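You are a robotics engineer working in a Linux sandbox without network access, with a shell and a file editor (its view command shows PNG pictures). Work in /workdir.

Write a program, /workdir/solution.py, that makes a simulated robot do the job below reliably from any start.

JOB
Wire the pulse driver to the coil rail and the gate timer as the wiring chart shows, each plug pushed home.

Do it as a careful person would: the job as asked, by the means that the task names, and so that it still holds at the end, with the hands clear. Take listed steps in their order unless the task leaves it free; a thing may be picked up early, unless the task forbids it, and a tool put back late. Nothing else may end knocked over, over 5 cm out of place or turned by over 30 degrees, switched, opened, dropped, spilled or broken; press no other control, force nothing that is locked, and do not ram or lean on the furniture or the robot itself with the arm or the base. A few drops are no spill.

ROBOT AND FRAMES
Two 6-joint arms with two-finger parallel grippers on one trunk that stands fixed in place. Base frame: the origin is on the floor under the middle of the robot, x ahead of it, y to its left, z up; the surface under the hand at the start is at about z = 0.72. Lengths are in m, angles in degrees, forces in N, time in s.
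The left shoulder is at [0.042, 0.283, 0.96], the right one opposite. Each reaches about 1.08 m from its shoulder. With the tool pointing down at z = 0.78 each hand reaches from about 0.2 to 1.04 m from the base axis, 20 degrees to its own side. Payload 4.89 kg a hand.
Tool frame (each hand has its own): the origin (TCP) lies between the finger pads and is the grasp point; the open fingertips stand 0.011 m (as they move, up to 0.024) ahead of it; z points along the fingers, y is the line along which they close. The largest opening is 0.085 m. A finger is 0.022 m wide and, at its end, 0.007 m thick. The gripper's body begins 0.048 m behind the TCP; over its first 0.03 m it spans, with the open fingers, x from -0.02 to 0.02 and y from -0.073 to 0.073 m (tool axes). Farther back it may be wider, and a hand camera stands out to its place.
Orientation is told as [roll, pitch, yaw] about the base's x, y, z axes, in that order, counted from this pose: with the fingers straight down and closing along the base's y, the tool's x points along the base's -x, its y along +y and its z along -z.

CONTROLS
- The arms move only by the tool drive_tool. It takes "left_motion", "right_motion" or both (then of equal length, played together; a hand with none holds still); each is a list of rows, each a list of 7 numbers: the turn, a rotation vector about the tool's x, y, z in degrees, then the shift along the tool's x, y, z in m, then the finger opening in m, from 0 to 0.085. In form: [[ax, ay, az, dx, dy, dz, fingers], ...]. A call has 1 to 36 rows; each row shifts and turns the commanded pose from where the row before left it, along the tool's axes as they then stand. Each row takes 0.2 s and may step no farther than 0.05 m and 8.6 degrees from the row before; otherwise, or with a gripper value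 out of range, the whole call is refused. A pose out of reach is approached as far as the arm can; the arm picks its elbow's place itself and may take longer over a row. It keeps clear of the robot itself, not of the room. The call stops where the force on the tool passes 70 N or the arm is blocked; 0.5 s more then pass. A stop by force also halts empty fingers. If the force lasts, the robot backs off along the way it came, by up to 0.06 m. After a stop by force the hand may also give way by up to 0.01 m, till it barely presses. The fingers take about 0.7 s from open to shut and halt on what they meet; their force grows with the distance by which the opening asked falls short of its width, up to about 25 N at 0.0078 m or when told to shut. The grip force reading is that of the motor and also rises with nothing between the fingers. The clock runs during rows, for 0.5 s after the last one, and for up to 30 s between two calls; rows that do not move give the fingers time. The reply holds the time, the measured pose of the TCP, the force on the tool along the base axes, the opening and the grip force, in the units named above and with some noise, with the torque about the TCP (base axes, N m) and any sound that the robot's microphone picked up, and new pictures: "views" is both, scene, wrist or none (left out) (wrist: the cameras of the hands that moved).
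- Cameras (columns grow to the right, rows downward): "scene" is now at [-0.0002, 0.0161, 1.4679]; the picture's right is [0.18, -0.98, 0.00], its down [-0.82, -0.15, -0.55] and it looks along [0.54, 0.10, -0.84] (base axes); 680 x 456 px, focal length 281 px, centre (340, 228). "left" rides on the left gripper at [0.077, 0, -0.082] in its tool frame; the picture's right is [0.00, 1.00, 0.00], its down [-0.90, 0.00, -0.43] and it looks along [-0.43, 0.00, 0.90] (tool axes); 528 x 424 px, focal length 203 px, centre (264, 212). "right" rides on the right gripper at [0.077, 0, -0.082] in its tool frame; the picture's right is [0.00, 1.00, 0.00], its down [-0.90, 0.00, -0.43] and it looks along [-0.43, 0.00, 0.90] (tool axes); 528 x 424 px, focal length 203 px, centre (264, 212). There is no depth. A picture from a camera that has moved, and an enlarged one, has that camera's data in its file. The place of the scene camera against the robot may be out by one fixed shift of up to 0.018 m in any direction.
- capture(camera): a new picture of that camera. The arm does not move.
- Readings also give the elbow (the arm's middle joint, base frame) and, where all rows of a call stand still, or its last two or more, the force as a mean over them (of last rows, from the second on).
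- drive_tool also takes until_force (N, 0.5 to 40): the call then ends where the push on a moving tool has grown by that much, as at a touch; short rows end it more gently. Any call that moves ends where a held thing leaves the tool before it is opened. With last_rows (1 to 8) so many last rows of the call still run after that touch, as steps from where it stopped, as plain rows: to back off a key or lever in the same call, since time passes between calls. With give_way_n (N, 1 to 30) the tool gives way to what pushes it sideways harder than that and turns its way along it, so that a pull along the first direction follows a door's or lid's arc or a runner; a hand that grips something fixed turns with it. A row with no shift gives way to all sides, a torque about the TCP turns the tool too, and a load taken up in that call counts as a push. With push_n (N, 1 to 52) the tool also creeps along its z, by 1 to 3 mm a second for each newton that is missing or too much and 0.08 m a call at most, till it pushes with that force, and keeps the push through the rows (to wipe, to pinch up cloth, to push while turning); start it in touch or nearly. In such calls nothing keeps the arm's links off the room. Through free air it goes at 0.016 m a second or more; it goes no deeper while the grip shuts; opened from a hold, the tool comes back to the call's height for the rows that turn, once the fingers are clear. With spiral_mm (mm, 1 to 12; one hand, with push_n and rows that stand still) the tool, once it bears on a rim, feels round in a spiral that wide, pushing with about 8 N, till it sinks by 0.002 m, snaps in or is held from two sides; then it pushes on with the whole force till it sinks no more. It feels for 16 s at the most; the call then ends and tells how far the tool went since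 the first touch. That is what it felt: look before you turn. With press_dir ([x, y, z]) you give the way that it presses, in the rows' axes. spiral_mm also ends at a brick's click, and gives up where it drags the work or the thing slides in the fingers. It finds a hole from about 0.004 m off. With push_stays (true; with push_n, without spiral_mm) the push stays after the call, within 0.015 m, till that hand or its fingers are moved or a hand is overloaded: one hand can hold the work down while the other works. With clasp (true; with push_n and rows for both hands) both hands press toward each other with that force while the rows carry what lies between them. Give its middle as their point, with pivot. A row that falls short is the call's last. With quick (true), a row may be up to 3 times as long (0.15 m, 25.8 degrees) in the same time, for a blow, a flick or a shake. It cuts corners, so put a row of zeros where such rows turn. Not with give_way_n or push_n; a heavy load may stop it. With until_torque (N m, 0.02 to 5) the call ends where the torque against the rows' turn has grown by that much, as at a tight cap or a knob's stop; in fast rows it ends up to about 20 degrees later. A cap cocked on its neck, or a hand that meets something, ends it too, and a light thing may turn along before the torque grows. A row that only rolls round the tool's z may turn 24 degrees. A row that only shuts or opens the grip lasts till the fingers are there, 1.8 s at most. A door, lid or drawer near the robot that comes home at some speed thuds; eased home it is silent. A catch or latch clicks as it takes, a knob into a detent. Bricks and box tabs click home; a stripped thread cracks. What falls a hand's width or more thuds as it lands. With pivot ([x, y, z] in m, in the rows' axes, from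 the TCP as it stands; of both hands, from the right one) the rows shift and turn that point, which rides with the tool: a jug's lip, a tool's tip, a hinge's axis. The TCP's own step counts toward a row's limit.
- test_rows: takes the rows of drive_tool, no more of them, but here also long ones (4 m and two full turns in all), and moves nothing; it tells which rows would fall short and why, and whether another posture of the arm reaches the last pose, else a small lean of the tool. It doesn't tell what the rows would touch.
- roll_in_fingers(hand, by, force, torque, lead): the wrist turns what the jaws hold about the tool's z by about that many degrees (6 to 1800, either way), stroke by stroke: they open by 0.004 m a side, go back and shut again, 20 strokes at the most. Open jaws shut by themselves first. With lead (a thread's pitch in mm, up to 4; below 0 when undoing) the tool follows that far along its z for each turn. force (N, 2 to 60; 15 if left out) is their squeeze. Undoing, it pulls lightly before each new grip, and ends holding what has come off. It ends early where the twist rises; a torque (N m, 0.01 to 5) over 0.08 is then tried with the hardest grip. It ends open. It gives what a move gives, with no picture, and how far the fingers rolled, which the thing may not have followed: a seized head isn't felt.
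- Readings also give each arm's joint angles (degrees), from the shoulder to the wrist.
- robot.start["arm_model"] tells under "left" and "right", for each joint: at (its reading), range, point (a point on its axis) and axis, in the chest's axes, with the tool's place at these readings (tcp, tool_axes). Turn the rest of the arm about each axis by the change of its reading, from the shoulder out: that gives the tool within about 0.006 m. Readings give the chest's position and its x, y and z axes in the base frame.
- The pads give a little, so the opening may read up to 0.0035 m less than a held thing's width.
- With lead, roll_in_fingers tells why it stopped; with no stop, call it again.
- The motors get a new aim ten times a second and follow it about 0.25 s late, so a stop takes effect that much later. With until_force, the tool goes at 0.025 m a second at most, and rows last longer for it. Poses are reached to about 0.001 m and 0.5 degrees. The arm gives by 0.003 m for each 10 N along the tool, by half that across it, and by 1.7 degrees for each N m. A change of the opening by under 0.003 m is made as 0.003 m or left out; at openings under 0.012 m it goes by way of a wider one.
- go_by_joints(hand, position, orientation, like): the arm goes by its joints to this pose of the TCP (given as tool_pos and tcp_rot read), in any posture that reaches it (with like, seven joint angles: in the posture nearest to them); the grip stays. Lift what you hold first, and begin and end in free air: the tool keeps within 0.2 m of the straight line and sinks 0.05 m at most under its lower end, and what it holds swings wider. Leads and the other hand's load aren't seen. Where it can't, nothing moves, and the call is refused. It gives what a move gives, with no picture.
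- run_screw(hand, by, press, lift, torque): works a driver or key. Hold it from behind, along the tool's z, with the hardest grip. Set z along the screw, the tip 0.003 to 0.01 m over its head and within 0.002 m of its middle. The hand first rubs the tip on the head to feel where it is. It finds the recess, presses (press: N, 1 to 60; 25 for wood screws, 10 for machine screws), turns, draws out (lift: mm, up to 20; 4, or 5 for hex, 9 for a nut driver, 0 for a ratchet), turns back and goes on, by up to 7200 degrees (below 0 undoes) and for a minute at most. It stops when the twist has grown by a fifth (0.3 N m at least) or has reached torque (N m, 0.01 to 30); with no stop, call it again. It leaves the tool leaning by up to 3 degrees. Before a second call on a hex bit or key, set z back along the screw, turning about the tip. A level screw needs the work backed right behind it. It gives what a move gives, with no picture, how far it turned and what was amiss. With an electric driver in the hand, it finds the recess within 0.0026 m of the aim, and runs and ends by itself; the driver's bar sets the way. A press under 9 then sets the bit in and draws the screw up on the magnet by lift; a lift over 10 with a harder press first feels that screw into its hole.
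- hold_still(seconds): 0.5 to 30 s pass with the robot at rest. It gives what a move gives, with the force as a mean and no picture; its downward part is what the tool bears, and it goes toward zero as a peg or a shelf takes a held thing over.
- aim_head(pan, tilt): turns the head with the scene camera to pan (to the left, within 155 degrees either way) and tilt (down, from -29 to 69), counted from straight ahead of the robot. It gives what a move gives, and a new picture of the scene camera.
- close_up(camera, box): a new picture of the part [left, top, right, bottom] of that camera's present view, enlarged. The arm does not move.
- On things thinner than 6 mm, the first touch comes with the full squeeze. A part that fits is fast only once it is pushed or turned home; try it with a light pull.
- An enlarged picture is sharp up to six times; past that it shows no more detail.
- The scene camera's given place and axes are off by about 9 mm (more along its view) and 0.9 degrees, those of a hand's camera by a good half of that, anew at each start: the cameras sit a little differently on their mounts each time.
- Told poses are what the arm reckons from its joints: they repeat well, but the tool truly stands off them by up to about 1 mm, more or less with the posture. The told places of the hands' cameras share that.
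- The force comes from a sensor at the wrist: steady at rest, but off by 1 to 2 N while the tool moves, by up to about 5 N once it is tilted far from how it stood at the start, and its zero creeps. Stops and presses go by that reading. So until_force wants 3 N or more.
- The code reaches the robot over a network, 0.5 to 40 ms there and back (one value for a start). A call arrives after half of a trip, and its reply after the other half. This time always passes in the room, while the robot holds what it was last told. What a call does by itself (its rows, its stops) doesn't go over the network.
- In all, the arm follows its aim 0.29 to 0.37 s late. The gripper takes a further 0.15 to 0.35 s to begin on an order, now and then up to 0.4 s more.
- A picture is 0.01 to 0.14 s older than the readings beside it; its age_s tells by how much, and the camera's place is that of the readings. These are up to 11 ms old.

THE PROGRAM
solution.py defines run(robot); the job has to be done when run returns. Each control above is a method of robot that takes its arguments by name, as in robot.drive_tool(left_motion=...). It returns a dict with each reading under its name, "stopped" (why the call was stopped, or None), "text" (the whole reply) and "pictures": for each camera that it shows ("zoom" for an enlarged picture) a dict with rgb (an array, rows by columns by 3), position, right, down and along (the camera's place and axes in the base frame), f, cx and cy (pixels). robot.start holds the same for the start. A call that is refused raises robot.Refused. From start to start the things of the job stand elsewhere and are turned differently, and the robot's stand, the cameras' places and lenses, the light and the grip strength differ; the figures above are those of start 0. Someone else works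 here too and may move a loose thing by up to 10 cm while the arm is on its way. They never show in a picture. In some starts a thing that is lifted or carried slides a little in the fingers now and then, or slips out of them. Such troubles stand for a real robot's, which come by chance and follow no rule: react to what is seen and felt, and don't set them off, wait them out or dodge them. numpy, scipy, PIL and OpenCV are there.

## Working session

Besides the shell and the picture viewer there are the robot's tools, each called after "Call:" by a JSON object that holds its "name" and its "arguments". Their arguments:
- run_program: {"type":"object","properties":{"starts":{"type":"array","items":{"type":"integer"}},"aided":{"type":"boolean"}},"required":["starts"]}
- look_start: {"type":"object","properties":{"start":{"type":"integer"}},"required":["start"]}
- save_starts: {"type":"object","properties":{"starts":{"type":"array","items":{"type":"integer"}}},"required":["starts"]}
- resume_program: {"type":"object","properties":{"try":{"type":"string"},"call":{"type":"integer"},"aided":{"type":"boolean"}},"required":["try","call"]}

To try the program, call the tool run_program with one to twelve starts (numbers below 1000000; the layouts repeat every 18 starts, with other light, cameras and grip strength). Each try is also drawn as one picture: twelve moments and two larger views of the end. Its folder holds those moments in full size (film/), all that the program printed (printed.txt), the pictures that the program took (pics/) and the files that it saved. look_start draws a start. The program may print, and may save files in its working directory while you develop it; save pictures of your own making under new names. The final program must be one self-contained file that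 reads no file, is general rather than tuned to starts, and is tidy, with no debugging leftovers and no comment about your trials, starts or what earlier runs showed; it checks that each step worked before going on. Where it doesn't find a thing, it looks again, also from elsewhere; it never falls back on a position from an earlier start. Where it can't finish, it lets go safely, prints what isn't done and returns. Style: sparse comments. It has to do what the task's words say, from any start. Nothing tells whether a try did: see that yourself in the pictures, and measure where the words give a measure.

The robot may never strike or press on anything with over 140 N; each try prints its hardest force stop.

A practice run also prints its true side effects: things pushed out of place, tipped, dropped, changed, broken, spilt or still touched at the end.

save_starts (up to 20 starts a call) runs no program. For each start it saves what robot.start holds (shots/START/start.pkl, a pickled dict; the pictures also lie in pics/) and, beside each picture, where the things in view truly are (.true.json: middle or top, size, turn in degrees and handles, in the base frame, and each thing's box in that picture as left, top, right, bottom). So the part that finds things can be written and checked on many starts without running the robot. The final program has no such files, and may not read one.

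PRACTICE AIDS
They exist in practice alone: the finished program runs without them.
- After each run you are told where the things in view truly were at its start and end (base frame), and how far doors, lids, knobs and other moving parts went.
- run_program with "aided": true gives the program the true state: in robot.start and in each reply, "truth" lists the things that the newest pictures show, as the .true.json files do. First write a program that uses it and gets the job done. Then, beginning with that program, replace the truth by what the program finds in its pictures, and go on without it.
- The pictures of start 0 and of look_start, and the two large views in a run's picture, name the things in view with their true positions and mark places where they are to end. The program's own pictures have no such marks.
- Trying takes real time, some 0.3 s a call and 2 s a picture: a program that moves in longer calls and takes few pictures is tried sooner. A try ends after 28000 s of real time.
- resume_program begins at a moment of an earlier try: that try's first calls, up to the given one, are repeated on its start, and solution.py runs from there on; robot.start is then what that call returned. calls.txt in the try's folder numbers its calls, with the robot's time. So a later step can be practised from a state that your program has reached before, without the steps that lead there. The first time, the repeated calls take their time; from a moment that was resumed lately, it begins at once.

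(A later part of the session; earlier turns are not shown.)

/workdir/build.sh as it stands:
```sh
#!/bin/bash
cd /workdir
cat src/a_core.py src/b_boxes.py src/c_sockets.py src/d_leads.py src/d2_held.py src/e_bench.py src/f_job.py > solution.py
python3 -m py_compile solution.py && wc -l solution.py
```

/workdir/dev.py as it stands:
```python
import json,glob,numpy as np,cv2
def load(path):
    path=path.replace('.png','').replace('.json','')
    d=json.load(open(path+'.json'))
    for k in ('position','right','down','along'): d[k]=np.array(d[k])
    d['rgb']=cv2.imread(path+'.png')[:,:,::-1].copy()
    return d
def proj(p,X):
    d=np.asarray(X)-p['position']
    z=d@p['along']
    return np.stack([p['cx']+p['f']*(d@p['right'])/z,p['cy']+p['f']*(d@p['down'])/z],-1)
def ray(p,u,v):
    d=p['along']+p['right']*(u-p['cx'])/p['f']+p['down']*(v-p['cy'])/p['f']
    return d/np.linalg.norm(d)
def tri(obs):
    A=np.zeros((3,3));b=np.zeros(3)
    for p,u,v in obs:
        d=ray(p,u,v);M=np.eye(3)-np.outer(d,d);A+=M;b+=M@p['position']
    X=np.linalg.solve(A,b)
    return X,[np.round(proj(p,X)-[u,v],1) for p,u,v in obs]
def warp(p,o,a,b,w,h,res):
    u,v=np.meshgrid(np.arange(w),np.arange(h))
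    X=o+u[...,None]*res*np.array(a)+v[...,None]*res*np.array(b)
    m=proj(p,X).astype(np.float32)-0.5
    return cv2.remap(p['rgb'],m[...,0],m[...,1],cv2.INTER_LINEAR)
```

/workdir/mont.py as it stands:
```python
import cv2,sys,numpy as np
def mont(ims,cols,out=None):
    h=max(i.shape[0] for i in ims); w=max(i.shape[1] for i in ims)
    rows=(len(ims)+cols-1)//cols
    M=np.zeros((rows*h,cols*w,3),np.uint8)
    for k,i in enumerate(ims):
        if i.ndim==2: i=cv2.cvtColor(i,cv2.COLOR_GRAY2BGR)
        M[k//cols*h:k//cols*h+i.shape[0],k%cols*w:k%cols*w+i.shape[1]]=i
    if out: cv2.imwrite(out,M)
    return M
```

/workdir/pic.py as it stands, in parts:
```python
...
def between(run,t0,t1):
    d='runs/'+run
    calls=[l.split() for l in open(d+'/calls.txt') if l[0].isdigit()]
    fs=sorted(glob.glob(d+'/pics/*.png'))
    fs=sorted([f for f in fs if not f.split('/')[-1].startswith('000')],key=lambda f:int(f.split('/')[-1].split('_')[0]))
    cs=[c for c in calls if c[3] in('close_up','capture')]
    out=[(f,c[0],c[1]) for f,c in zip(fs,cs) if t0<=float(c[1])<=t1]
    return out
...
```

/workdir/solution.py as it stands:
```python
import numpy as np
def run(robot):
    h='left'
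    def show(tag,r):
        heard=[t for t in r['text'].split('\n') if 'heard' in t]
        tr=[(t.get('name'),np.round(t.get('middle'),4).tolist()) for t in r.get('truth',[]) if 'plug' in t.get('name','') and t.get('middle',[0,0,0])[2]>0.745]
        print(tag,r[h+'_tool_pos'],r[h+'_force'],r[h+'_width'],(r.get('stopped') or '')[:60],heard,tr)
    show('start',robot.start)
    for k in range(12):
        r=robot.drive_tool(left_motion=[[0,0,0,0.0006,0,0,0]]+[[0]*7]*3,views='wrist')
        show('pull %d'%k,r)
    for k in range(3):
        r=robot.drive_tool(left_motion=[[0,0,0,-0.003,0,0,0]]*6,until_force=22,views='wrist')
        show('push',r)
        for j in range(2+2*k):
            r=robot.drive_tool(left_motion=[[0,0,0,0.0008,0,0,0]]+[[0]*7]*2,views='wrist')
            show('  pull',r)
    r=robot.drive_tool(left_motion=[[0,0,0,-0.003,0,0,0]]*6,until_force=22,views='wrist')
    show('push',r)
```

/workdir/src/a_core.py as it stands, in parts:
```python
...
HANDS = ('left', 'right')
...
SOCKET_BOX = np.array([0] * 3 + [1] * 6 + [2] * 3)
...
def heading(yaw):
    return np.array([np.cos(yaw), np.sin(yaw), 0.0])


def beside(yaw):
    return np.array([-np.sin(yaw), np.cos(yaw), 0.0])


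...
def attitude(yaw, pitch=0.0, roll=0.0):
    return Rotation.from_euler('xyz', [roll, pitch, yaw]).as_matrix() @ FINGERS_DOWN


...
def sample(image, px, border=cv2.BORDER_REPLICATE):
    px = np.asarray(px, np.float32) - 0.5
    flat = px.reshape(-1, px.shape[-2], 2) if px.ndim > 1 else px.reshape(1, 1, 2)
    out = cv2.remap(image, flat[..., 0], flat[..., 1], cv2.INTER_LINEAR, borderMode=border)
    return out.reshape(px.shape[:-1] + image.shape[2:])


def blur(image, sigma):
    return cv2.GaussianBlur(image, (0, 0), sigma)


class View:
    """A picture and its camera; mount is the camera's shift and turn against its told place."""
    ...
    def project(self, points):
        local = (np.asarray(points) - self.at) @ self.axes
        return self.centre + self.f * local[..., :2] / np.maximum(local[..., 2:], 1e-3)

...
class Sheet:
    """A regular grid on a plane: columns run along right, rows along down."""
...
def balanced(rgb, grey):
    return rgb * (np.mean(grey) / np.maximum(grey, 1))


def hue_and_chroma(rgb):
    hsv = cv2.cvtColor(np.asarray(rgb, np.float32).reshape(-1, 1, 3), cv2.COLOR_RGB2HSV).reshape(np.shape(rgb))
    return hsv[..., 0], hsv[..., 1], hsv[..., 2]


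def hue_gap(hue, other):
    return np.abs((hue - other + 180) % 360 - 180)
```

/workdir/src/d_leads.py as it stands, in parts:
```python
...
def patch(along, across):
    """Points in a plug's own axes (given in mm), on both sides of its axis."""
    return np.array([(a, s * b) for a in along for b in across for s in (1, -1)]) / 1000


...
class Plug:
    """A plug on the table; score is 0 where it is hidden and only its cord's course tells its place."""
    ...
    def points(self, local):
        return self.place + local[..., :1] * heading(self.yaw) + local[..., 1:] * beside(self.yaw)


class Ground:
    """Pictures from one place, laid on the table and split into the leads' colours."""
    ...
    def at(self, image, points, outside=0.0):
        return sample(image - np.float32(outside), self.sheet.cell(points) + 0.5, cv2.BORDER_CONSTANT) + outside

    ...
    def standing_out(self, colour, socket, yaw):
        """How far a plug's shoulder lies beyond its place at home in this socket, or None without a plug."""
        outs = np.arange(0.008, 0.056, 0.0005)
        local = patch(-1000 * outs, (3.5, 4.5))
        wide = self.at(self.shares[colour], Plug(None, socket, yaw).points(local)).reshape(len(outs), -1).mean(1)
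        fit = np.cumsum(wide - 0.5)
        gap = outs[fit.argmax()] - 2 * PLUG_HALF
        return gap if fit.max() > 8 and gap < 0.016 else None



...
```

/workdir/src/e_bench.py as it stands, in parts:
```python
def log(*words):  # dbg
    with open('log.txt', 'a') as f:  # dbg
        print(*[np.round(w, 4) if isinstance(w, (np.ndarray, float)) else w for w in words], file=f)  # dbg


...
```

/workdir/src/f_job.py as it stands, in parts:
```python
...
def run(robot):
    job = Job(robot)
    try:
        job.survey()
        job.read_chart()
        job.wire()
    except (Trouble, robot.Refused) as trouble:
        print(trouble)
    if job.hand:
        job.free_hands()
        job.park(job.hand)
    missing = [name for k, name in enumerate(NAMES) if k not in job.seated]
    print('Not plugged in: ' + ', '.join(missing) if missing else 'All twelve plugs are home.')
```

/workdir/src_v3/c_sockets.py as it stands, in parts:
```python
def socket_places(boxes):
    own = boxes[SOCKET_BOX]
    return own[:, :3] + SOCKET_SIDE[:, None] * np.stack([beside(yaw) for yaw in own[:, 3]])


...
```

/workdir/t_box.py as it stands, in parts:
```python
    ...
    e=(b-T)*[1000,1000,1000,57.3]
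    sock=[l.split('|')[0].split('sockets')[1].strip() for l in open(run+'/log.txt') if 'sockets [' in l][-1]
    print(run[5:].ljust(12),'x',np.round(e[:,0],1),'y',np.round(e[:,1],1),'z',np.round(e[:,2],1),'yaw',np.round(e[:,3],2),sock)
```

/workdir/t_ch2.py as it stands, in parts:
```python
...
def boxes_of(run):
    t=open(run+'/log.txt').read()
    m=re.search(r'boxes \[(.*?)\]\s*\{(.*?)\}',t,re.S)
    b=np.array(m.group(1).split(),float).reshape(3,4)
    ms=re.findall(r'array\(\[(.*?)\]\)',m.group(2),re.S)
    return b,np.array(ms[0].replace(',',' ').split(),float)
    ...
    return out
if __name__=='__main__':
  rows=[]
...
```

Call:
{"name": "resume_program", "arguments": {"try": "014_start15", "call": 58, "aided": true}}

```text
start 15: the program ran to its end; ended at 171 s after 28 calls; force stops 0; side effects: wr orange a is still touched; picture: runs/015_start15/film.png
truly, at the start (base frame, m): red lead middle [0.485, 0.041, 0.723]; red plug middle [0.59, 0.057, 0.726], turned -93.0 degrees; red plug middle [0.587, 0.015, 0.726], turned -93.0 degrees; yellow lead middle [0.432, 0.277, 0.723]; yellow plug middle [0.536, 0.3, 0.726], turned -89.0 degrees; yellow plug middle [0.536, 0.258, 0.726], turned -89.0 degrees; blue lead middle [0.39, -0.108, 0.723]; blue plug middle [0.496, -0.113, 0.726], turned -104.0 degrees; blue plug middle [0.486, -0.153, 0.726], turned -104.0 degrees; green lead middle [0.35, -0.245, 0.722]; green plug middle [0.454, -0.213, 0.726], turned -84.0 degrees; green plug middle [0.459, -0.254, 0.726], turned -84.0 degrees; orange lead middle [0.438, 0.161, 0.723]; orange plug middle [0.542, 0.128, 0.726], turned -119.0 degrees; orange plug middle [0.522, 0.092, 0.726], turned -119.0 degrees; black lead middle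 [0.413, -0.034, 0.723]
truly, at the end (base frame, m): red lead middle [0.485, 0.04, 0.723]; red plug middle [0.59, 0.057, 0.726], turned -93.0 degrees; red plug middle [0.587, 0.015, 0.726], turned -93.0 degrees; yellow lead middle [0.432, 0.277, 0.723]; yellow plug middle [0.536, 0.3, 0.726], turned -89.0 degrees; yellow plug middle [0.536, 0.258, 0.726], turned -89.0 degrees; blue lead middle [0.415, -0.163, 0.728]; blue plug middle [0.505, -0.297, 0.729], turned -132.0 degrees; green lead middle [0.35, -0.244, 0.722]; green plug middle [0.454, -0.212, 0.726], turned -84.0 degrees; green plug middle [0.459, -0.254, 0.726], turned -84.0 degrees; orange lead middle [0.524, -0.15, 0.737]; orange plug middle [0.623, -0.072, 0.754], turned -90.0 degrees; orange plug middle [0.623, -0.225, 0.754], turned -90.0 degrees; black lead middle [0.413, -0.034, 0.723]; black plug middle [0.521, -0.027, 0.726], turned -98.0 degrees
start [0.6175, -0.0714, 0.772] [-0.2, 0.2, -1.8] 0.0125 stopped in row 12 (left hand): the force on the tool changed ['heard: snap'] []
pull 0 [0.6175, -0.0714, 0.772] [0.9, 0.6, -2.0] 0.0125  [] []
pull 1 [0.6175, -0.0714, 0.772] [3.2, -0.6, -3.3] 0.012  [] []
pull 2 [0.6175, -0.0714, 0.772] [3.1, -0.6, -3.1] 0.012  [] []
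pull 3 [0.6174, -0.0713, 0.7719] [5.6, -1.2, -4.3] 0.012  [] []
pull 4 [0.6171, -0.0715, 0.7718] [6.0, -1.0, -4.7] 0.012  [] []
pull 5 [0.6165, -0.0714, 0.7718] [7.9, -1.7, -5.0] 0.012  [] []
pull 6 [0.616, -0.0714, 0.7717] [8.0, -2.2, -4.7] 0.012  [] []
pull 7 [0.6152, -0.0712, 0.7714] [8.3, -2.5, -4.6] 0.012  [] []
pull 8 [0.6146, -0.0714, 0.7715] [7.9, -2.5, -4.7] 0.012  [] []
pull 9 [0.6141, -0.0712, 0.7717] [8.0, -2.3, -4.5] 0.0125  [] []
pull 10 [0.6109, -0.0714, 0.7718] [1.2, -1.8, -2.6] 0.0125  [] []
pull 11 [0.6105, -0.0712, 0.7719] [2.7, -0.8, -2.9] 0.0125  [] []
push [0.618, -0.0716, 0.7718] [-0.4, 0.1, -1.7] 0.012 stopped in row 6 (left hand): the force on the tool changed  [] []
  pull [0.6179, -0.0715, 0.7717] [0.1, 0.3, -3.6] 0.012  [] []
  pull [0.6179, -0.0715, 0.7717] [2.6, -0.4, -4.8] 0.012  [] []
push [0.6183, -0.0715, 0.7717] [-0.6, 1.0, -2.0] 0.012 stopped in row 5 (left hand): the force on the tool changed  [] []
  pull [0.6182, -0.0716, 0.7715] [0.2, 0.1, -2.9] 0.012  [] []
  pull [0.6181, -0.0716, 0.7715] [2.6, -0.8, -4.2] 0.012  [] []
  pull [0.618, -0.0715, 0.7715] [5.1, -1.5, -4.6] 0.012  [] []
  pull [0.618, -0.0715, 0.7715] [4.8, -1.3, -5.1] 0.012  [] []
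push [0.6185, -0.0716, 0.7717] [-0.8, 0.1, -1.3] 0.012 stopped in row 6 (left hand): the force on the tool changed  [] []
  pull [0.6183, -0.0716, 0.7715] [-0.2, -0.6, -3.9] 0.012  [] []
  pull [0.6182, -0.0716, 0.7715] [2.4, -0.9, -4.4] 0.012  [] []
  pull [0.6182, -0.0716, 0.7714] [4.7, -2.0, -5.1] 0.012  [] []
  pull [0.6182, -0.0716, 0.7714] [4.7, -2.2, -5.3] 0.012  [] []
  pull [0.618, -0.0715, 0.7714] [7.6, -2.9, -5.8] 0.012  [] []
  pull [0.6165, -0.0718, 0.7714] [7.8, -1.1, -5.9] 0.012  [] []
push [0.6182, -0.0717, 0.7716] [-0.1, -0.3, -2.1] 0.012 stopped in row 6 (left hand): the force on the tool changed  [] []
```

```bash
cd /workdir; ./build.sh; cat > t_gap.py <<'E'
import glob,sys,json,re
from dev import load
exec(open('solution.py').read())
def cal(run):
    t=open(run+'/log.txt').read()
    m=re.search(r'boxes \[(.*?)\]\s*\{(.*?)\}',t,re.S)
    b=np.array(m.group(1).split(),float).reshape(3,4)
    ms=[np.array(x.replace(',',' ').split(),float) for x in re.findall(r'array\(\[(.*?)\]\)',m.group(2),re.S)]
    return b,dict(zip(HANDS,ms))
CH=['red','yellow','blue']*2+['green','orange','black']*2
def hand_of(run,f):
    d=json.load(open(f.replace('.png','.json')))
    return d
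def fine(view,socket,yaw,colour):
    outs=np.arange(0.02,0.05,0.0001)
    res=[]
    img=np.log(blur(view.rgb,0.7)+12)
    prof=[]
    for s in (1,-1):
        pts=socket-outs[:,None,None]*heading(yaw)+s*np.array([0.0043,0.0047,0.005])[None,:,None]*beside(yaw)
        prof.append(sample(img,view.project(pts)).mean(1))
    return outs,prof
if __name__=='__main__':
  allr=[]
  for run in sorted(glob.glob('runs/'+sys.argv[1])):
    if 'All twelve' not in open(run+'/printed.txt').read(): continue
    b,m=cal(run); S=socket_places(b)
    fs=sorted(glob.glob(run+'/pics/*zoom.png'))[-4:]
    out=[]
    for g,f in enumerate(fs):
        p=load(f); hand=p.get('camera') or p.get('of')
        best=None
        middle=S[3*g+1]-0.025*heading(b[1,3])
        for hand in HANDS:
            v=View(p,m[hand])
            sheet=Sheet(middle-0.015*heading(b[1,3]),-beside(b[1,3]),-heading(b[1,3]),0.14,0.08,0.0004)
            pts=sheet.points()
            gr=Ground([v],sheet,((b[1,:3]-pts)@heading(b[1,3]))>0.004)
            sc=sum(gr.at(gr.shares[CH[k]],Plug(None,S[k],b[1,3]).points(patch(np.arange(-24,-8),(4.5,5)))).mean() for k in range(3*g,3*g+3))
            if best is None or sc>best[0]: best=sc,gr,v
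        gr=best[1]
        out+=[gr.standing_out(CH[k],S[k],b[SOCKET_BOX[k],3]) for k in range(3*g,3*g+3)]
    o=np.array([np.nan if x is None else x*1000 for x in out]).reshape(4,3)
    print(run[5:].ljust(12),np.round(o.min(1),1),np.round(o-np.median(o,axis=1,keepdims=True),1).tolist())
E
python3 - <<'E'
p='/workdir/src/d_leads.py'; s=open(p).read()
s=s.replace("outs = np.arange(0.008, 0.056, 0.0005)","outs = np.arange(0.008, 0.056, 0.0001)").replace("fit.max() > 8 and","fit.max() > 40 and")
open(p,'w').write(s)
E
./build.sh; python3 t_gap.py '01[2-4]*'; cat runs/014_start7/pics/432_zoom.json
```

```text
1617 solution.py
1617 solution.py
013_start10  [0.9 0.3 0.4 0.8] [[-0.2, 0.0, 0.0], [0.0, 0.1, 0.0], [0.3, -0.2, 0.0], [0.1, 0.0, 0.0]]
013_start3   [0.4 1.4 1.9 0.9] [[0.0, 0.1, 0.0], [0.1, 0.0, 0.0], [0.1, 0.0, -0.2], [-0.2, 0.3, 0.0]]
013_start4   [0.8 0.5 0.8 0.6] [[0.0, 0.0, 0.1], [0.1, 0.0, -0.2], [0.0, 0.0, 0.7], [-0.2, 0.0, 0.0]]
013_start5   [ 0.5  0.7  0.1 -0. ] [[0.0, 1.1, -0.1], [0.0, 0.0, -0.1], [0.1, 0.0, -0.6], [0.2, 0.0, -1.1]]
013_start6   [0.8 0.7 0.5 0.8] [[0.0, 0.1, 0.0], [-0.2, 0.0, 0.1], [-0.1, 0.0, 0.4], [0.0, -0.1, 0.4]]
013_start8   [0.1 0.3 0.9 0.4] [[0.0, 0.1, -0.2], [0.0, 0.0, -0.2], [-0.1, 0.0, 0.1], [-0.1, 0.0, 0.3]]
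014_start1   [0.7 0.8 0.8 0.7] [[0.0, 0.0, 0.0], [0.0, 0.0, -0.1], [-0.1, 0.0, 0.3], [0.0, 0.0, 0.2]]
014_start11  [ 0.1  0.3  0.9 -0. ] [[0.0, 0.0, 0.0], [0.0, -0.1, 0.0], [0.0, 0.0, 0.0], [0.0, 0.2, -0.5]]
014_start12  [1.3 1.6 1.5 0.8] [[0.1, -0.1, 0.0], [-0.1, 0.0, 0.0], [0.1, 0.0, 0.0], [0.0, 0.0, -0.1]]
014_start13  [0.2 0.9 1.1 0.5] [[0.0, -0.1, 0.0], [0.0, 0.0, 0.0], [-0.1, 0.0, 0.3], [0.0, 0.2, -0.1]]
014_start15  [ 0.8  0.7  0.9 -0.1] [[0.0, 0.0, -0.1], [0.0, 0.1, -0.1], [-0.2, 0.0, 0.1], [0.2, 0.0, -1.1]]
014_start17  [0.5 0.7 0.8 0.9] [[0.2, 0.0, -0.1], [0.0, 0.1, -0.1], [-0.2, 0.0, 0.6], [0.4, 0.0, -0.4]]
014_start2   [-0.1  0.9  1.9  3. ] [[0.0, 0.0, -0.1], [0.0, 0.1, -0.1], [0.0, -0.1, 0.1], [0.0, -0.1, 0.1]]
014_start7   [0.4 0.7 0.4 0.3] [[0.2, 0.0, -0.1], [0.0, -0.1, 1.1], [0.0, -0.2, 0.1], [0.0, -0.1, 0.0]]
014_start9   [0.8 0.8 1.  0.9] [[0.1, 0.0, 0.0], [0.0, 0.1, -0.1], [0.0, 0.0, 0.2], [-0.1, 0.3, 0.0]]
{"position": [0.4577, -0.3751, 0.9921], "right": [-0.0024, 1.0, -0.002], "down": [0.8994, 0.0031, 0.4371], "along": [0.4371, -0.0008, -0.8994], "f": 776.1, "cx": 233.4, "cy": 629.0, "age_s": 0.045}
```

```bash
cd /workdir; python3 - <<'E'
s=open('t_gap.py').read()
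s=s.replace("""    o=np.array([np.nan""","""        for k in range(3*g,3*g+3):
            v=best[2]; yaw=b[SOCKET_BOX[k],3]; g0=out[k]
            r=[]
            img=blur(v.rgb,0.7)
            # centre line
            ys=np.arange(-0.009,0.009,0.0001)
            for at,lat,up in ((0.028,(4.6,5.0),0),(0.038,(2.4,2.7),0),(0.0,(0,1.5),0.0055)):
                outs=g0+at+np.arange(-0.0025,0.00251,0.0001)
                pts=S[k]+up*UP-outs[:,None,None]*heading(yaw)+np.array([s*l/1000 for l in lat for s in (1,-1)])[None,:,None]*beside(yaw)
                pr=sample(img,v.project(pts)).mean(1)
                d=np.linalg.norm(np.diff(pr,axis=0),axis=1); w=np.maximum(d-0.5*d.max(),0)
                r.append(1000*(w@(outs[1:]-at)/w.sum()))
            alt.append(r)
    A=np.array(alt).reshape(4,3,3); A=A-np.median(A,axis=1,keepdims=True); allr.append(A)
    o=np.array([np.nan""").replace("    out=[]\n","    out=[];alt=[]\n")
s=s.replace("    print(run[5:].ljust(12),np.round(o.min(1),1),np.round(o-np.median(o,axis=1,keepdims=True),1).tolist())","    print(run[5:].ljust(12),*[' '.join('%4.1f'%x for x in A[:,:,j].ravel()[[1,5,6,7,8,9,10,11]])+' |' for j in range(3)])")
open('t_gap2.py','w').write(s)
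E
python3 t_gap2.py '01[2-4]*'
```

```text
013_start10   0.1 -0.3 -0.0  0.2  0.0  0.0  0.1 -0.1 |  0.1 -0.0  0.7  0.0 -0.1  0.0  0.0 -0.1 |  0.0 -0.5  0.6  0.0 -0.1  0.2 -0.7  0.0 |
013_start3    0.0 -0.3  0.0  0.1 -0.0 -0.3  0.0  0.2 |  0.2 -0.1  0.0  0.5 -1.0 -0.1  0.2  0.0 |  0.1  0.1  0.2 -0.2  0.0  0.0 -0.3  0.3 |
013_start4    0.0 -0.1 -0.2  0.1  0.0 -0.2  0.0  0.0 |  0.1 -0.1 -0.1  0.0  0.0 -0.1  0.0  0.1 | -0.0 -0.0  0.0  0.2 -0.4  0.7 -0.1  0.0 |
013_start5    0.7 -0.3 -0.5  0.0  0.4 -0.3  0.0  0.3 |  0.8 -0.2 -0.1  0.0  0.5  0.0  0.0 -0.1 |  1.3 -0.1  0.2  0.0 -0.2  0.5 -0.2  0.0 |
013_start6    0.1 -0.2 -0.4  0.0  0.6 -0.1  0.1  0.0 |  0.0  0.0 -0.1  0.0  0.3  0.0  0.0 -0.1 |  0.2  0.0  0.2 -0.2  0.0 -0.8  0.0  0.4 |
013_start8    0.1 -0.4 -0.5  0.0  0.1 -0.0  0.1  0.0 |  0.1 -0.1  0.0 -0.0  0.0  0.0  0.0 -0.0 |  0.8 -0.2  0.6  0.0 -0.2  0.5  0.0 -0.7 |
014_start1    0.1 -0.4 -0.1  0.2  0.0  0.0 -0.0  0.0 |  0.1 -0.2  0.0  0.0 -0.1  0.0 -0.0  0.0 |  0.0  0.0  0.3  0.0 -0.3 -0.3  0.2  0.0 |
014_start11   0.2 -0.3 -0.4  0.0  0.4 -0.3  0.1  0.0 |  0.1  0.0 -0.1  0.0  0.0  0.0  0.0 -0.1 |  0.2  0.0  0.2 -0.1  0.0  0.1 -0.1  0.0 |
014_start12   0.1 -0.1 -0.3  0.0  0.2 -0.1  0.1  0.0 |  0.1  0.0 -0.1  0.0  0.0 -0.0  0.1  0.0 |  0.3  0.0  0.4  0.0 -0.1  0.0 -0.3  0.1 |
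014_start13   0.3 -0.4 -0.5  0.0  0.4  0.0  0.3 -0.0 |  0.0  0.0 -0.1  0.0  0.0  0.0  0.1 -0.1 |  0.1 -0.1  0.0  0.0 -0.1 -0.1  0.3  0.0 |
014_start15   0.1 -0.4 -0.4  0.0  0.3 -0.4  0.1  0.0 |  0.0  0.0  0.0  0.0 -0.1  0.0  0.1 -0.0 |  0.1 -0.6  0.1  0.0 -0.6 -0.3  0.1  0.0 |
014_start17   0.3 -0.4 -0.3  0.0  0.2 -0.3  0.0  0.0 |  0.1 -0.0  0.0  0.1 -0.0  0.0  0.0 -0.0 |  0.4  0.0  0.3  0.0 -0.3  0.5 -0.2  0.0 |
014_start2    0.1 -0.5 -0.1  0.2  0.0 -0.5  0.0  0.0 |  0.0  0.0 -0.2  0.0  0.3 -0.0  0.0  0.0 |  0.3 -0.4  0.4 -0.2  0.0 -0.0  0.3  0.0 |
014_start7    0.0  1.1 -0.2  0.0  0.0 -0.1  0.1  0.0 |  0.0  1.2  0.1 -0.0  0.0 -0.0  0.0  0.0 |  0.0  0.0  0.6  0.0 -0.0  0.2  0.0 -0.4 |
014_start9    0.1  0.0 -0.5  0.0  0.3 -0.3  0.0  0.0 |  0.1  0.0 -0.0  0.1  0.0  0.0  0.0 -0.0 |  0.0 -0.1  0.2 -0.0  0.0  0.1 -0.2  0.0 |
```

```bash
cd /workdir; cat pic.py | head -30; python3 pic.py 3 520 014_start7:760:800
```

```text
import sys,glob,re,cv2,json
from mont import mont
# pic.py run t0 t1 [cols] [scale]: pictures taken between two robot times
def between(run,t0,t1):
    d='runs/'+run
    calls=[l.split() for l in open(d+'/calls.txt') if l[0].isdigit()]
    fs=sorted(glob.glob(d+'/pics/*.png'))
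    fs=sorted([f for f in fs if not f.split('/')[-1].startswith('000')],key=lambda f:int(f.split('/')[-1].split('_')[0]))
    cs=[c for c in calls if c[3] in('close_up','capture')]
    out=[(f,c[0],c[1]) for f,c in zip(fs,cs) if t0<=float(c[1])<=t1]
    return out
if __name__=='__main__':
    ims=[]
    for a in sys.argv[3:]:
        r,t0,t1=a.split(':')
        for f,n,t in between(r,float(t0),float(t1)):
            im=cv2.imread(f); im=cv2.resize(im,(int(float(sys.argv[2])),int(float(sys.argv[2])*im.shape[0]/im.shape[1])),interpolation=cv2.INTER_AREA)
            cv2.putText(im,'%s #%s %ss'%(r.split('start')[-1],n,t),(3,14),0,0.5,(0,255,255),1); ims.append(im)
    mont(ims,int(sys.argv[1]),'v/a.png'); print(len(ims))
7
```

View /workdir/v/a.png

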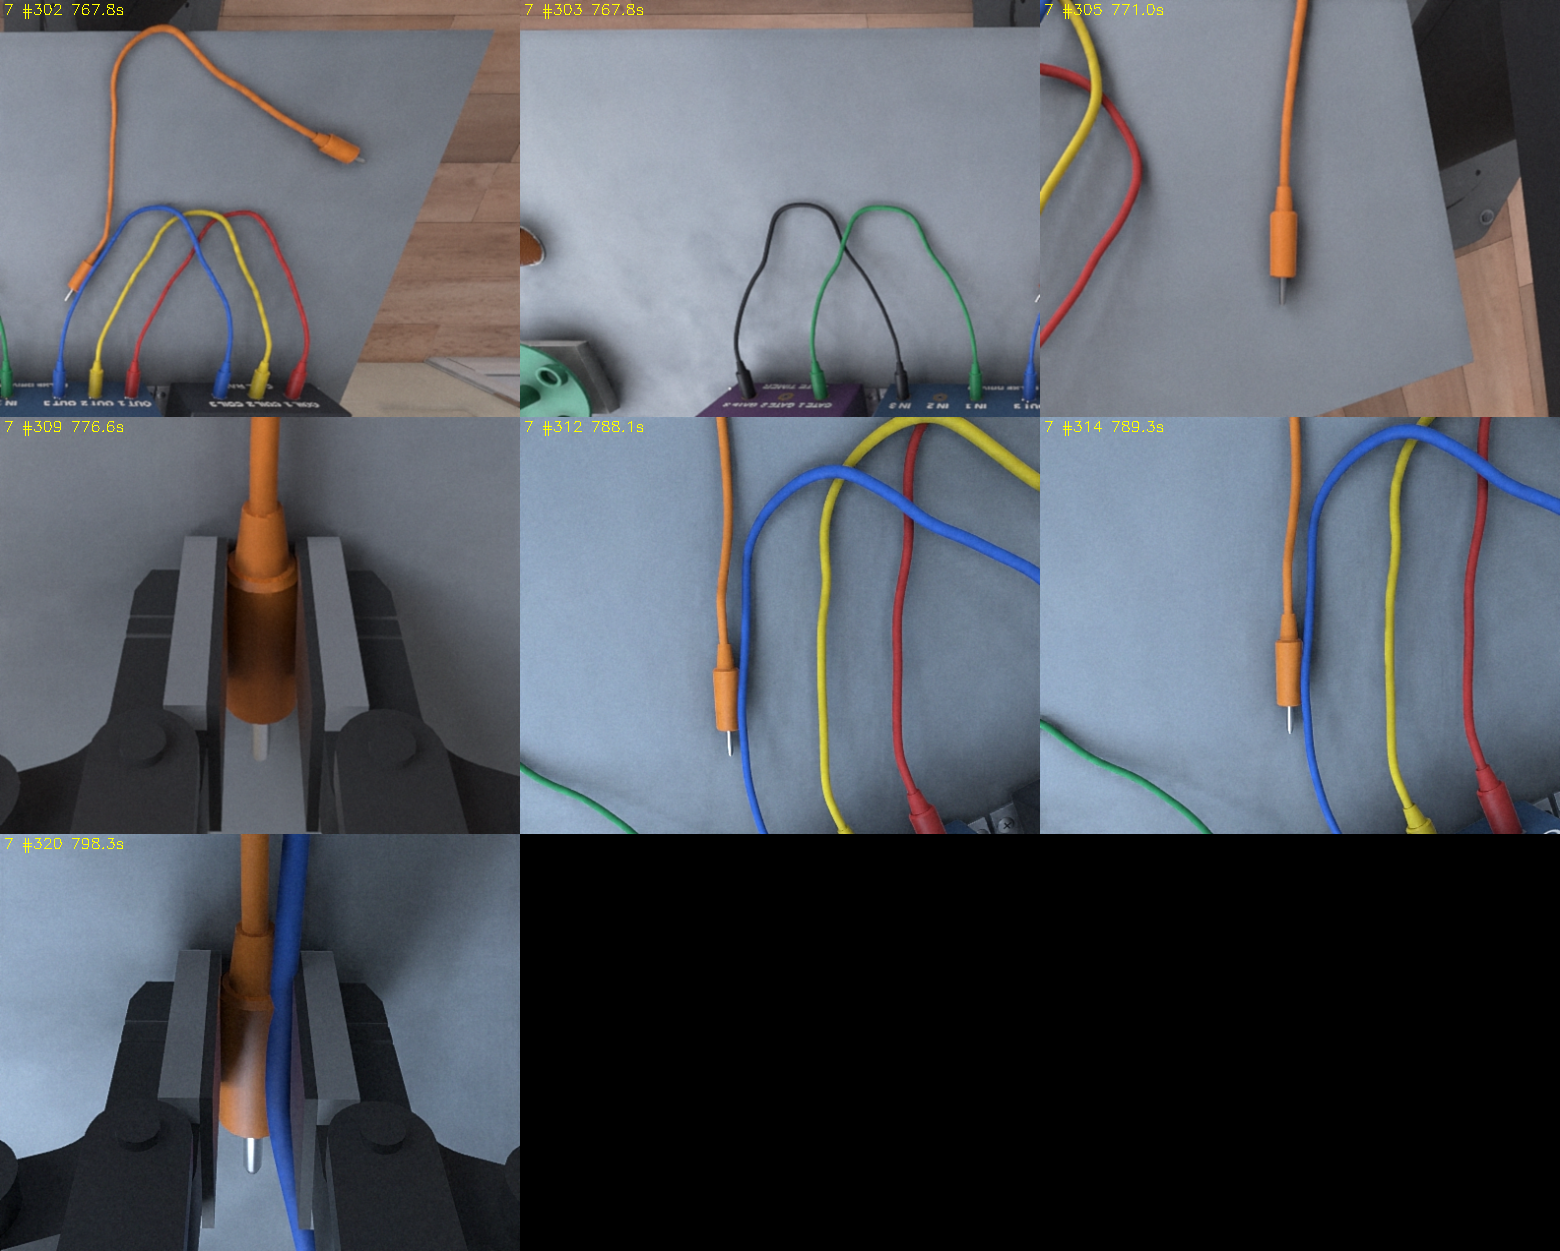

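```bash
cd /workdir; cat ds.py; cat > t_fc.py <<'E'
import glob,sys,json,re
from dev import load
from pic import between
from t_gap import cal
exec(open('solution.py').read())
from mont import mont
rows=[]
for run in sorted(glob.glob('runs/'+sys.argv[1])):
    try: b,m=cal(run)
    except Exception: continue
    pics=between(run[5:],0,1e9)
    col=None
    for l in open(run+'/log.txt'):
        if ' take ' in l: col=l.split()[2]; behind=float(l.split()[3])
        if ' shut ' in l:
            t=float(l.split()[0]); mm=re.search(r'\| (\w) (\[.*?\]) (\[.*?\]) (\[.*?\]) (\S+)',l)
            hand={'l':'left','r':'right'}[mm[1]]; at=np.array(eval(mm[2])); r,p,y=np.radians(eval(mm[3])); w=float(mm[5]); axes=attitude(y,p,r)
            f=[f for f,n,tt in pics if -0.06<float(tt)-t<0.5]
            if not f: continue
            v=View(load(f[0]),m[hand])
            local = np.array([[(x, y, 0.016) for x in np.linspace(-0.002, 0.014, 17)] for y in np.linspace(-0.4, 0.4, 9)])
            points = at + local * [1, max(w, 0.003), 1] @ axes.T
            lines = np.median(sample(blur(v.rgb, 2), v.project(points)), axis=1)
            hue, chroma, value = hue_and_chroma(balanced(lines, np.median(v.rgb, axis=(0, 1))))
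            names=[min(HUES, key=lambda c: hue_gap(h, HUES[c])) if c>0.4 and c*x>15 else '-' for h,c,x in zip(hue,chroma,value)]
            far=[h for h,n in zip(hue,names) if n!='-' and (col=='black' or hue_gap(h,HUES[col])>20)]
            rows.append(bool(far))
            if far:
                print(run[5:],t,col,behind,w,[n[:2] for n in names],np.round(far))
                im=cv2.resize(cv2.imread(f[0]),(264,212)); cv2.putText(im,'%s %s %s'%(run[5:],t,col),(3,14),0,0.45,(0,255,255),1); rows[-1]=im
print(len(rows)); ims=[r for r in rows if r is not False]
mont(ims,5,'v/a.png')
E
python3 t_fc.py '01[0-4]*'
```

```text
import re,glob,pickle,json,numpy as np
from numpy import array
out=[]
for d in sorted(glob.glob('runs/01[13-9]_*')+glob.glob('runs/0[2-9]*')):
    try: t=open(d+'/log.txt').read()
    except: continue
    m=re.search(r"(\{'left': array.*?\})",t,re.S)
    if not m: continue
    mount=eval(m[1])
    calls=[l.split() for l in open(d+'/calls.txt') if l[0].isdigit()]
    fs=sorted([f for f in glob.glob(d+'/pics/*.png') if '/000_' not in f],key=lambda f:int(f.split('/')[-1].split('_')[0]))
    cu=[(f[:-4],float(c[1])) for f,c in zip(fs,[c for c in calls if c[3] in('close_up','capture')])]
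    cur={}; take=None
    for l in t.split('\n'):
        a=l.split('|')
        if len(a)<2: continue
        w=a[0].split()
        m=re.match(r' (\w) (\[.*?\]) (\[.*?\]) (\[.*?\]) (\S+) (\S+) (.*)',a[1])
        if not m: continue
        hand={'l':'left','r':'right'}[m[1]]
        def pic():
            n=[n for n,tt in cu if tt>=float(w[0])-0.11]
            return n[0] if n else None
        if w[1]=='take': take=w
        if w[1]=='shut' and float(m[5])>0.0105 and pic():
            cur[hand]=dict(run=d,hand=hand,colour=take[2],behind=float(next(x for x in take[3:] if x.startswith('0.'))),mount=mount[hand],t=float(w[0]),
                shut=dict(pic=pic(),at=array(eval(m[2])),rot=array(eval(m[3]))),press=[])
            out.append(cur[hand])
        if w[1]=='ready' and hand in cur and 'ready' not in cur[hand]:
            cur[hand]['ready']=dict(pic=pic(),at=array(eval(m[2])),rot=array(eval(m[3])))
            cur[hand]['ahead'],cur[hand]['below']=float(w[-2]),float(w[-1])
        if w[1]=='press' and hand in cur:
            v=[float(x) for x in re.search(r'\[(.*)\]',a[0])[1].split()]
            cur[hand]['press'].append((round(v[0]),'snap' in l))
pickle.dump(out,open('ds.pkl','wb'))
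print(len(out),sum('ready' in o for o in out))Traceback (most recent call last):
  File "/workdir/t_fc.py", line 14, in <module>
    if ' take ' in l: col=l.split()[2]; behind=float(l.split()[3])
                                               ~~~~~^^^^^^^^^^^^^^
ValueError: could not convert string to float: 'OUT'
```

View /workdir/v/a.png

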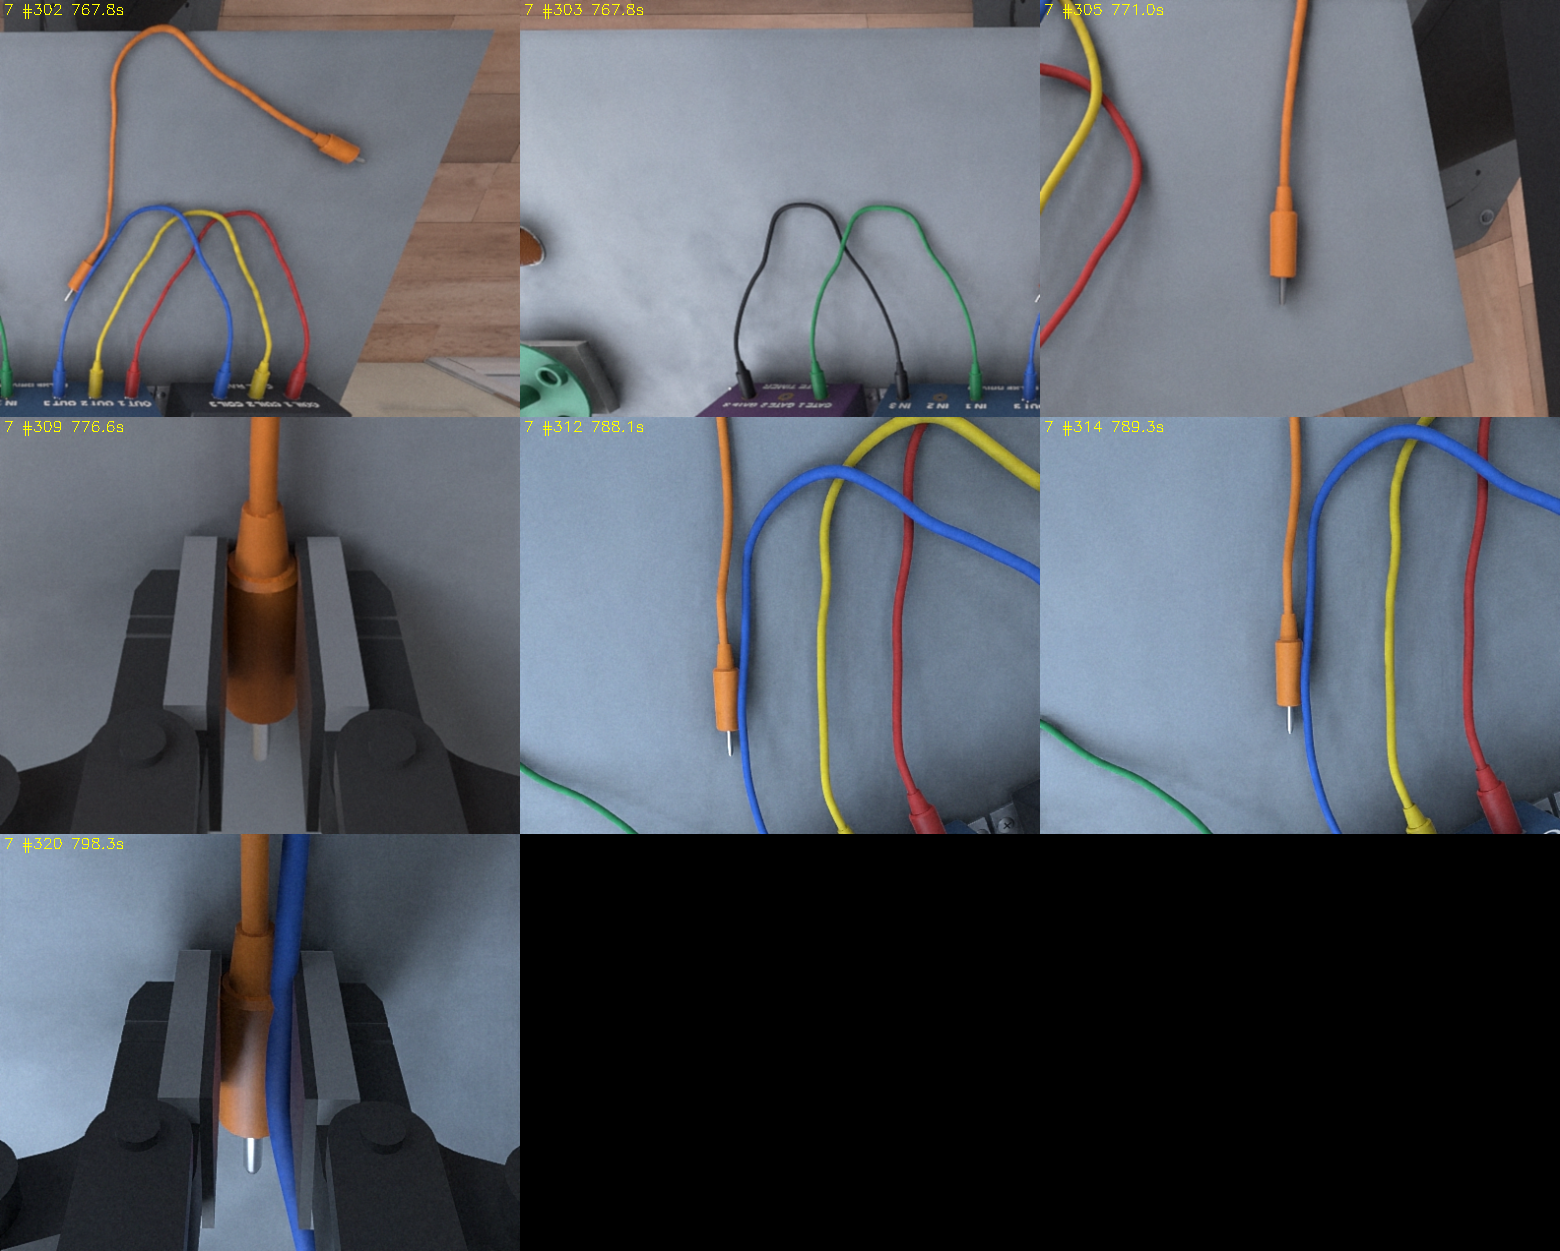

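```bash
cd /workdir; sed -i "s/behind=float(l.split()\[3\])/behind=next(x for x in l.split()[3:] if x.startswith('0.'))/" t_fc.py; python3 t_fc.py '01[1-4]*'
```

```text
011_start7 353.5 green 0.005 0.0124 ['gr', 'gr', 'gr', '-', '-', '-', 'gr', 'gr', '-'] [161. 163. 162. 161.]
013_start3 594.0 orange 0.005 0.0119 ['ye', 'or', 'or', 'or', 'or', 'or', 'or', 'or', 'or'] [48.]
013_start5 481.1 red 0.11 0.0031 ['ye', 'ye', 'ye', 'ye', 'ye', 'ye', 'ye', 'ye', 'ye'] [48. 48. 48. 48. 48. 48. 48. 47. 47.]
013_start9 423.8 orange 0.005 0.012 ['or', 'or', 'or', 'or', 'or', 'or', 'or', 'or', 'ye'] [50.]
013_start9 580.7 orange 0.005 0.0123 ['or', 'or', 'or', 'or', 'or', 'or', 'or', 'or', 'ye'] [47.]
013_start9 789.8 orange 0.005 0.012 ['or', 'or', 'or', 'or', 'or', 'or', 'or', 'or', 'ye'] [47.]
013_start9 945.9 orange 0.005 0.012 ['or', 'or', 'or', 'or', 'or', 'or', 'or', 'or', 'ye'] [46.]
013_start9 1312.3 orange 0.005 0.012 ['or', 'or', 'or', 'or', 'or', 'or', 'or', 'or', 'ye'] [51.]
014_start13 395.1 orange 0.005 0.0118 ['or', 'or', 'or', 'or', 'or', 'or', 'or', 'or', 'ye'] [46.]
014_start13 548.3 green 0.005 0.0126 ['gr', 'gr', 'gr', 'gr', 'gr', 'gr', 'gr', 'gr', '-'] [161. 160.]
014_start2 386.6 orange 0.005 0.0119 ['ye', 'or', 'or', 'or', 'or', 'or', 'or', 'or', 'or'] [46.]
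014_start7 727.0 green 0.005 0.012 ['-', '-', 'gr', 'gr', 'gr', 'gr', 'gr', 'gr', 'gr'] [162. 160.]
014_start7 798.3 orange 0.005 0.012 ['or', 'or', 'or', 'or', 'or', 'or', 'bl', 'bl', 'bl'] [220. 220. 223.]
014_start9 373.4 green 0.005 0.0123 ['-', 'gr', 'gr', 'gr', 'gr', 'gr', 'gr', 'gr', 'gr'] [167.]
014_start9 503.6 orange 0.005 0.012 ['-', 'ye', 'or', 'or', 'or', 'or', 'or', 'or', 'or'] [47.]
451
```

```bash
cd /workdir; python3 pic.py 4 390 014_start7:421:455 014_start1:362:372 014_start1:430:440; awk '$1>421 && $1<456' runs/014_start7/log.txt | cut -c1-170; awk '($1>360 && $1<372)||($1>428 && $1<440)' runs/014_start1/log.txt | cut -c1-170
```

```text
9
 422.8 take blue 0.005 False 0.191 0.272 84 0.9849 | l [0.3231, 0.1885, 0.8695] [-0.5, -0.1, 68.4] [0.7, 0.5, 0.0] 0.0239 0.0 None
 426.5 down 0.0071 | l [0.2964, 0.1074, 0.7501] [-0.2, 0.0, 84.1] [0.5, -0.3, 1.9] 0.02 0.0 stopped in row 6 (left hand): the force on the tool changed by as much as was 
 428.0 shut | l [0.2955, 0.1077, 0.752] [0.2, -0.2, 84.1] [0.0, 0.6, 3.9] 0.0097 27.6 None
 428.0 TROUBLE the blue plug was not gripped | l [0.2955, 0.1077, 0.752] [0.2, -0.2, 84.1] [0.0, 0.6, 3.9] 0.0097 27.6 None
 447.3 take blue 0.005 False 0.188 0.272 87 0.9845 | l [0.3248, 0.181, 0.87] [0.0, 0.0, 68.4] [0.5, -0.4, -0.2] 0.0244 0.2 None
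 451.0 down 0.0068 | l [0.2964, 0.108, 0.7498] [0.1, 0.0, 87.2] [0.4, 0.5, 1.3] 0.0205 0.2 stopped in row 6 (left hand): the force on the tool changed by as much as was a
 452.5 shut | l [0.2968, 0.1077, 0.7508] [0.0, 0.0, 86.7] [0.2, 0.2, 0.0] 0.0108 27.8 None
 453.7 TROUBLE the left hand did not arrive (stopped in row 1 (left hand): the force on the tool changed by as much as was asked; the commanded pose now lies on the row's
 367.5 take blue 0.005 False 0.096 0.006 53 0.9892 | l [0.5836, 0.0083, 0.8702] [-0.2, 0.0, 53.7] [0.7, 0.0, 0.0] 0.0239 0.0 None
 371.1 down 0.0089 | l [0.5366, -0.0585, 0.7519] [-0.2, 0.0, 53.1] [0.0, 0.2, 0.8] 0.0273 0.5 stopped in row 5 (left hand): the force on the tool changed by as much as wa
 371.1 TROUBLE something is in the way of the blue plug | l [0.5366, -0.0585, 0.7519] [-0.2, 0.0, 53.1] [0.0, 0.2, 0.8] 0.0273 0.5 stopped in row 5 (left hand): the force
 371.1 TROUBLE the blue lead needs another go | l [0.5366, -0.0585, 0.7519] [-0.2, 0.0, 53.1] [0.0, 0.2, 0.8] 0.0273 0.5 stopped in row 5 (left hand): the force on the to
 428.9 press 22 [ 1.3014  0.1586 -0.6583] | r [0.6172, 0.0381, 0.7719] [-0.1, 0.9, 0.1] [2.2, 1.2, -2.3] 0.012 23.8 stopped in row 13 (right hand): the force on the tool 
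 432.9 target blue [] False | r [0.5225, -0.0609, 1.0093] [0.0, -0.4, 0.1] [0.5, 0.9, -0.8] 0.0239 0.1 None
 436.4 take blue 0.005 False 0.105 0.006 49 0.988 | r [0.581, 0.0053, 0.8701] [0.0, -0.1, 49.8] [0.1, 0.4, -0.3] 0.0239 0.0 None
 439.7 down 0.0135 | r [0.528, -0.0576, 0.7565] [0.0, -0.2, 48.8] [0.7, 1.1, 0.5] 0.02 0.1 stopped in row 4 (right hand): the force on the tool changed by as much as was 
 439.7 TROUBLE something is in the way of the blue plug | r [0.528, -0.0576, 0.7565] [0.0, -0.2, 48.8] [0.7, 1.1, 0.5] 0.02 0.1 stopped in row 4 (right hand): the force o
 439.7 TROUBLE the blue lead needs another go | r [0.528, -0.0576, 0.7565] [0.0, -0.2, 48.8] [0.7, 1.1, 0.5] 0.02 0.1 stopped in row 4 (right hand): the force on the tool
```

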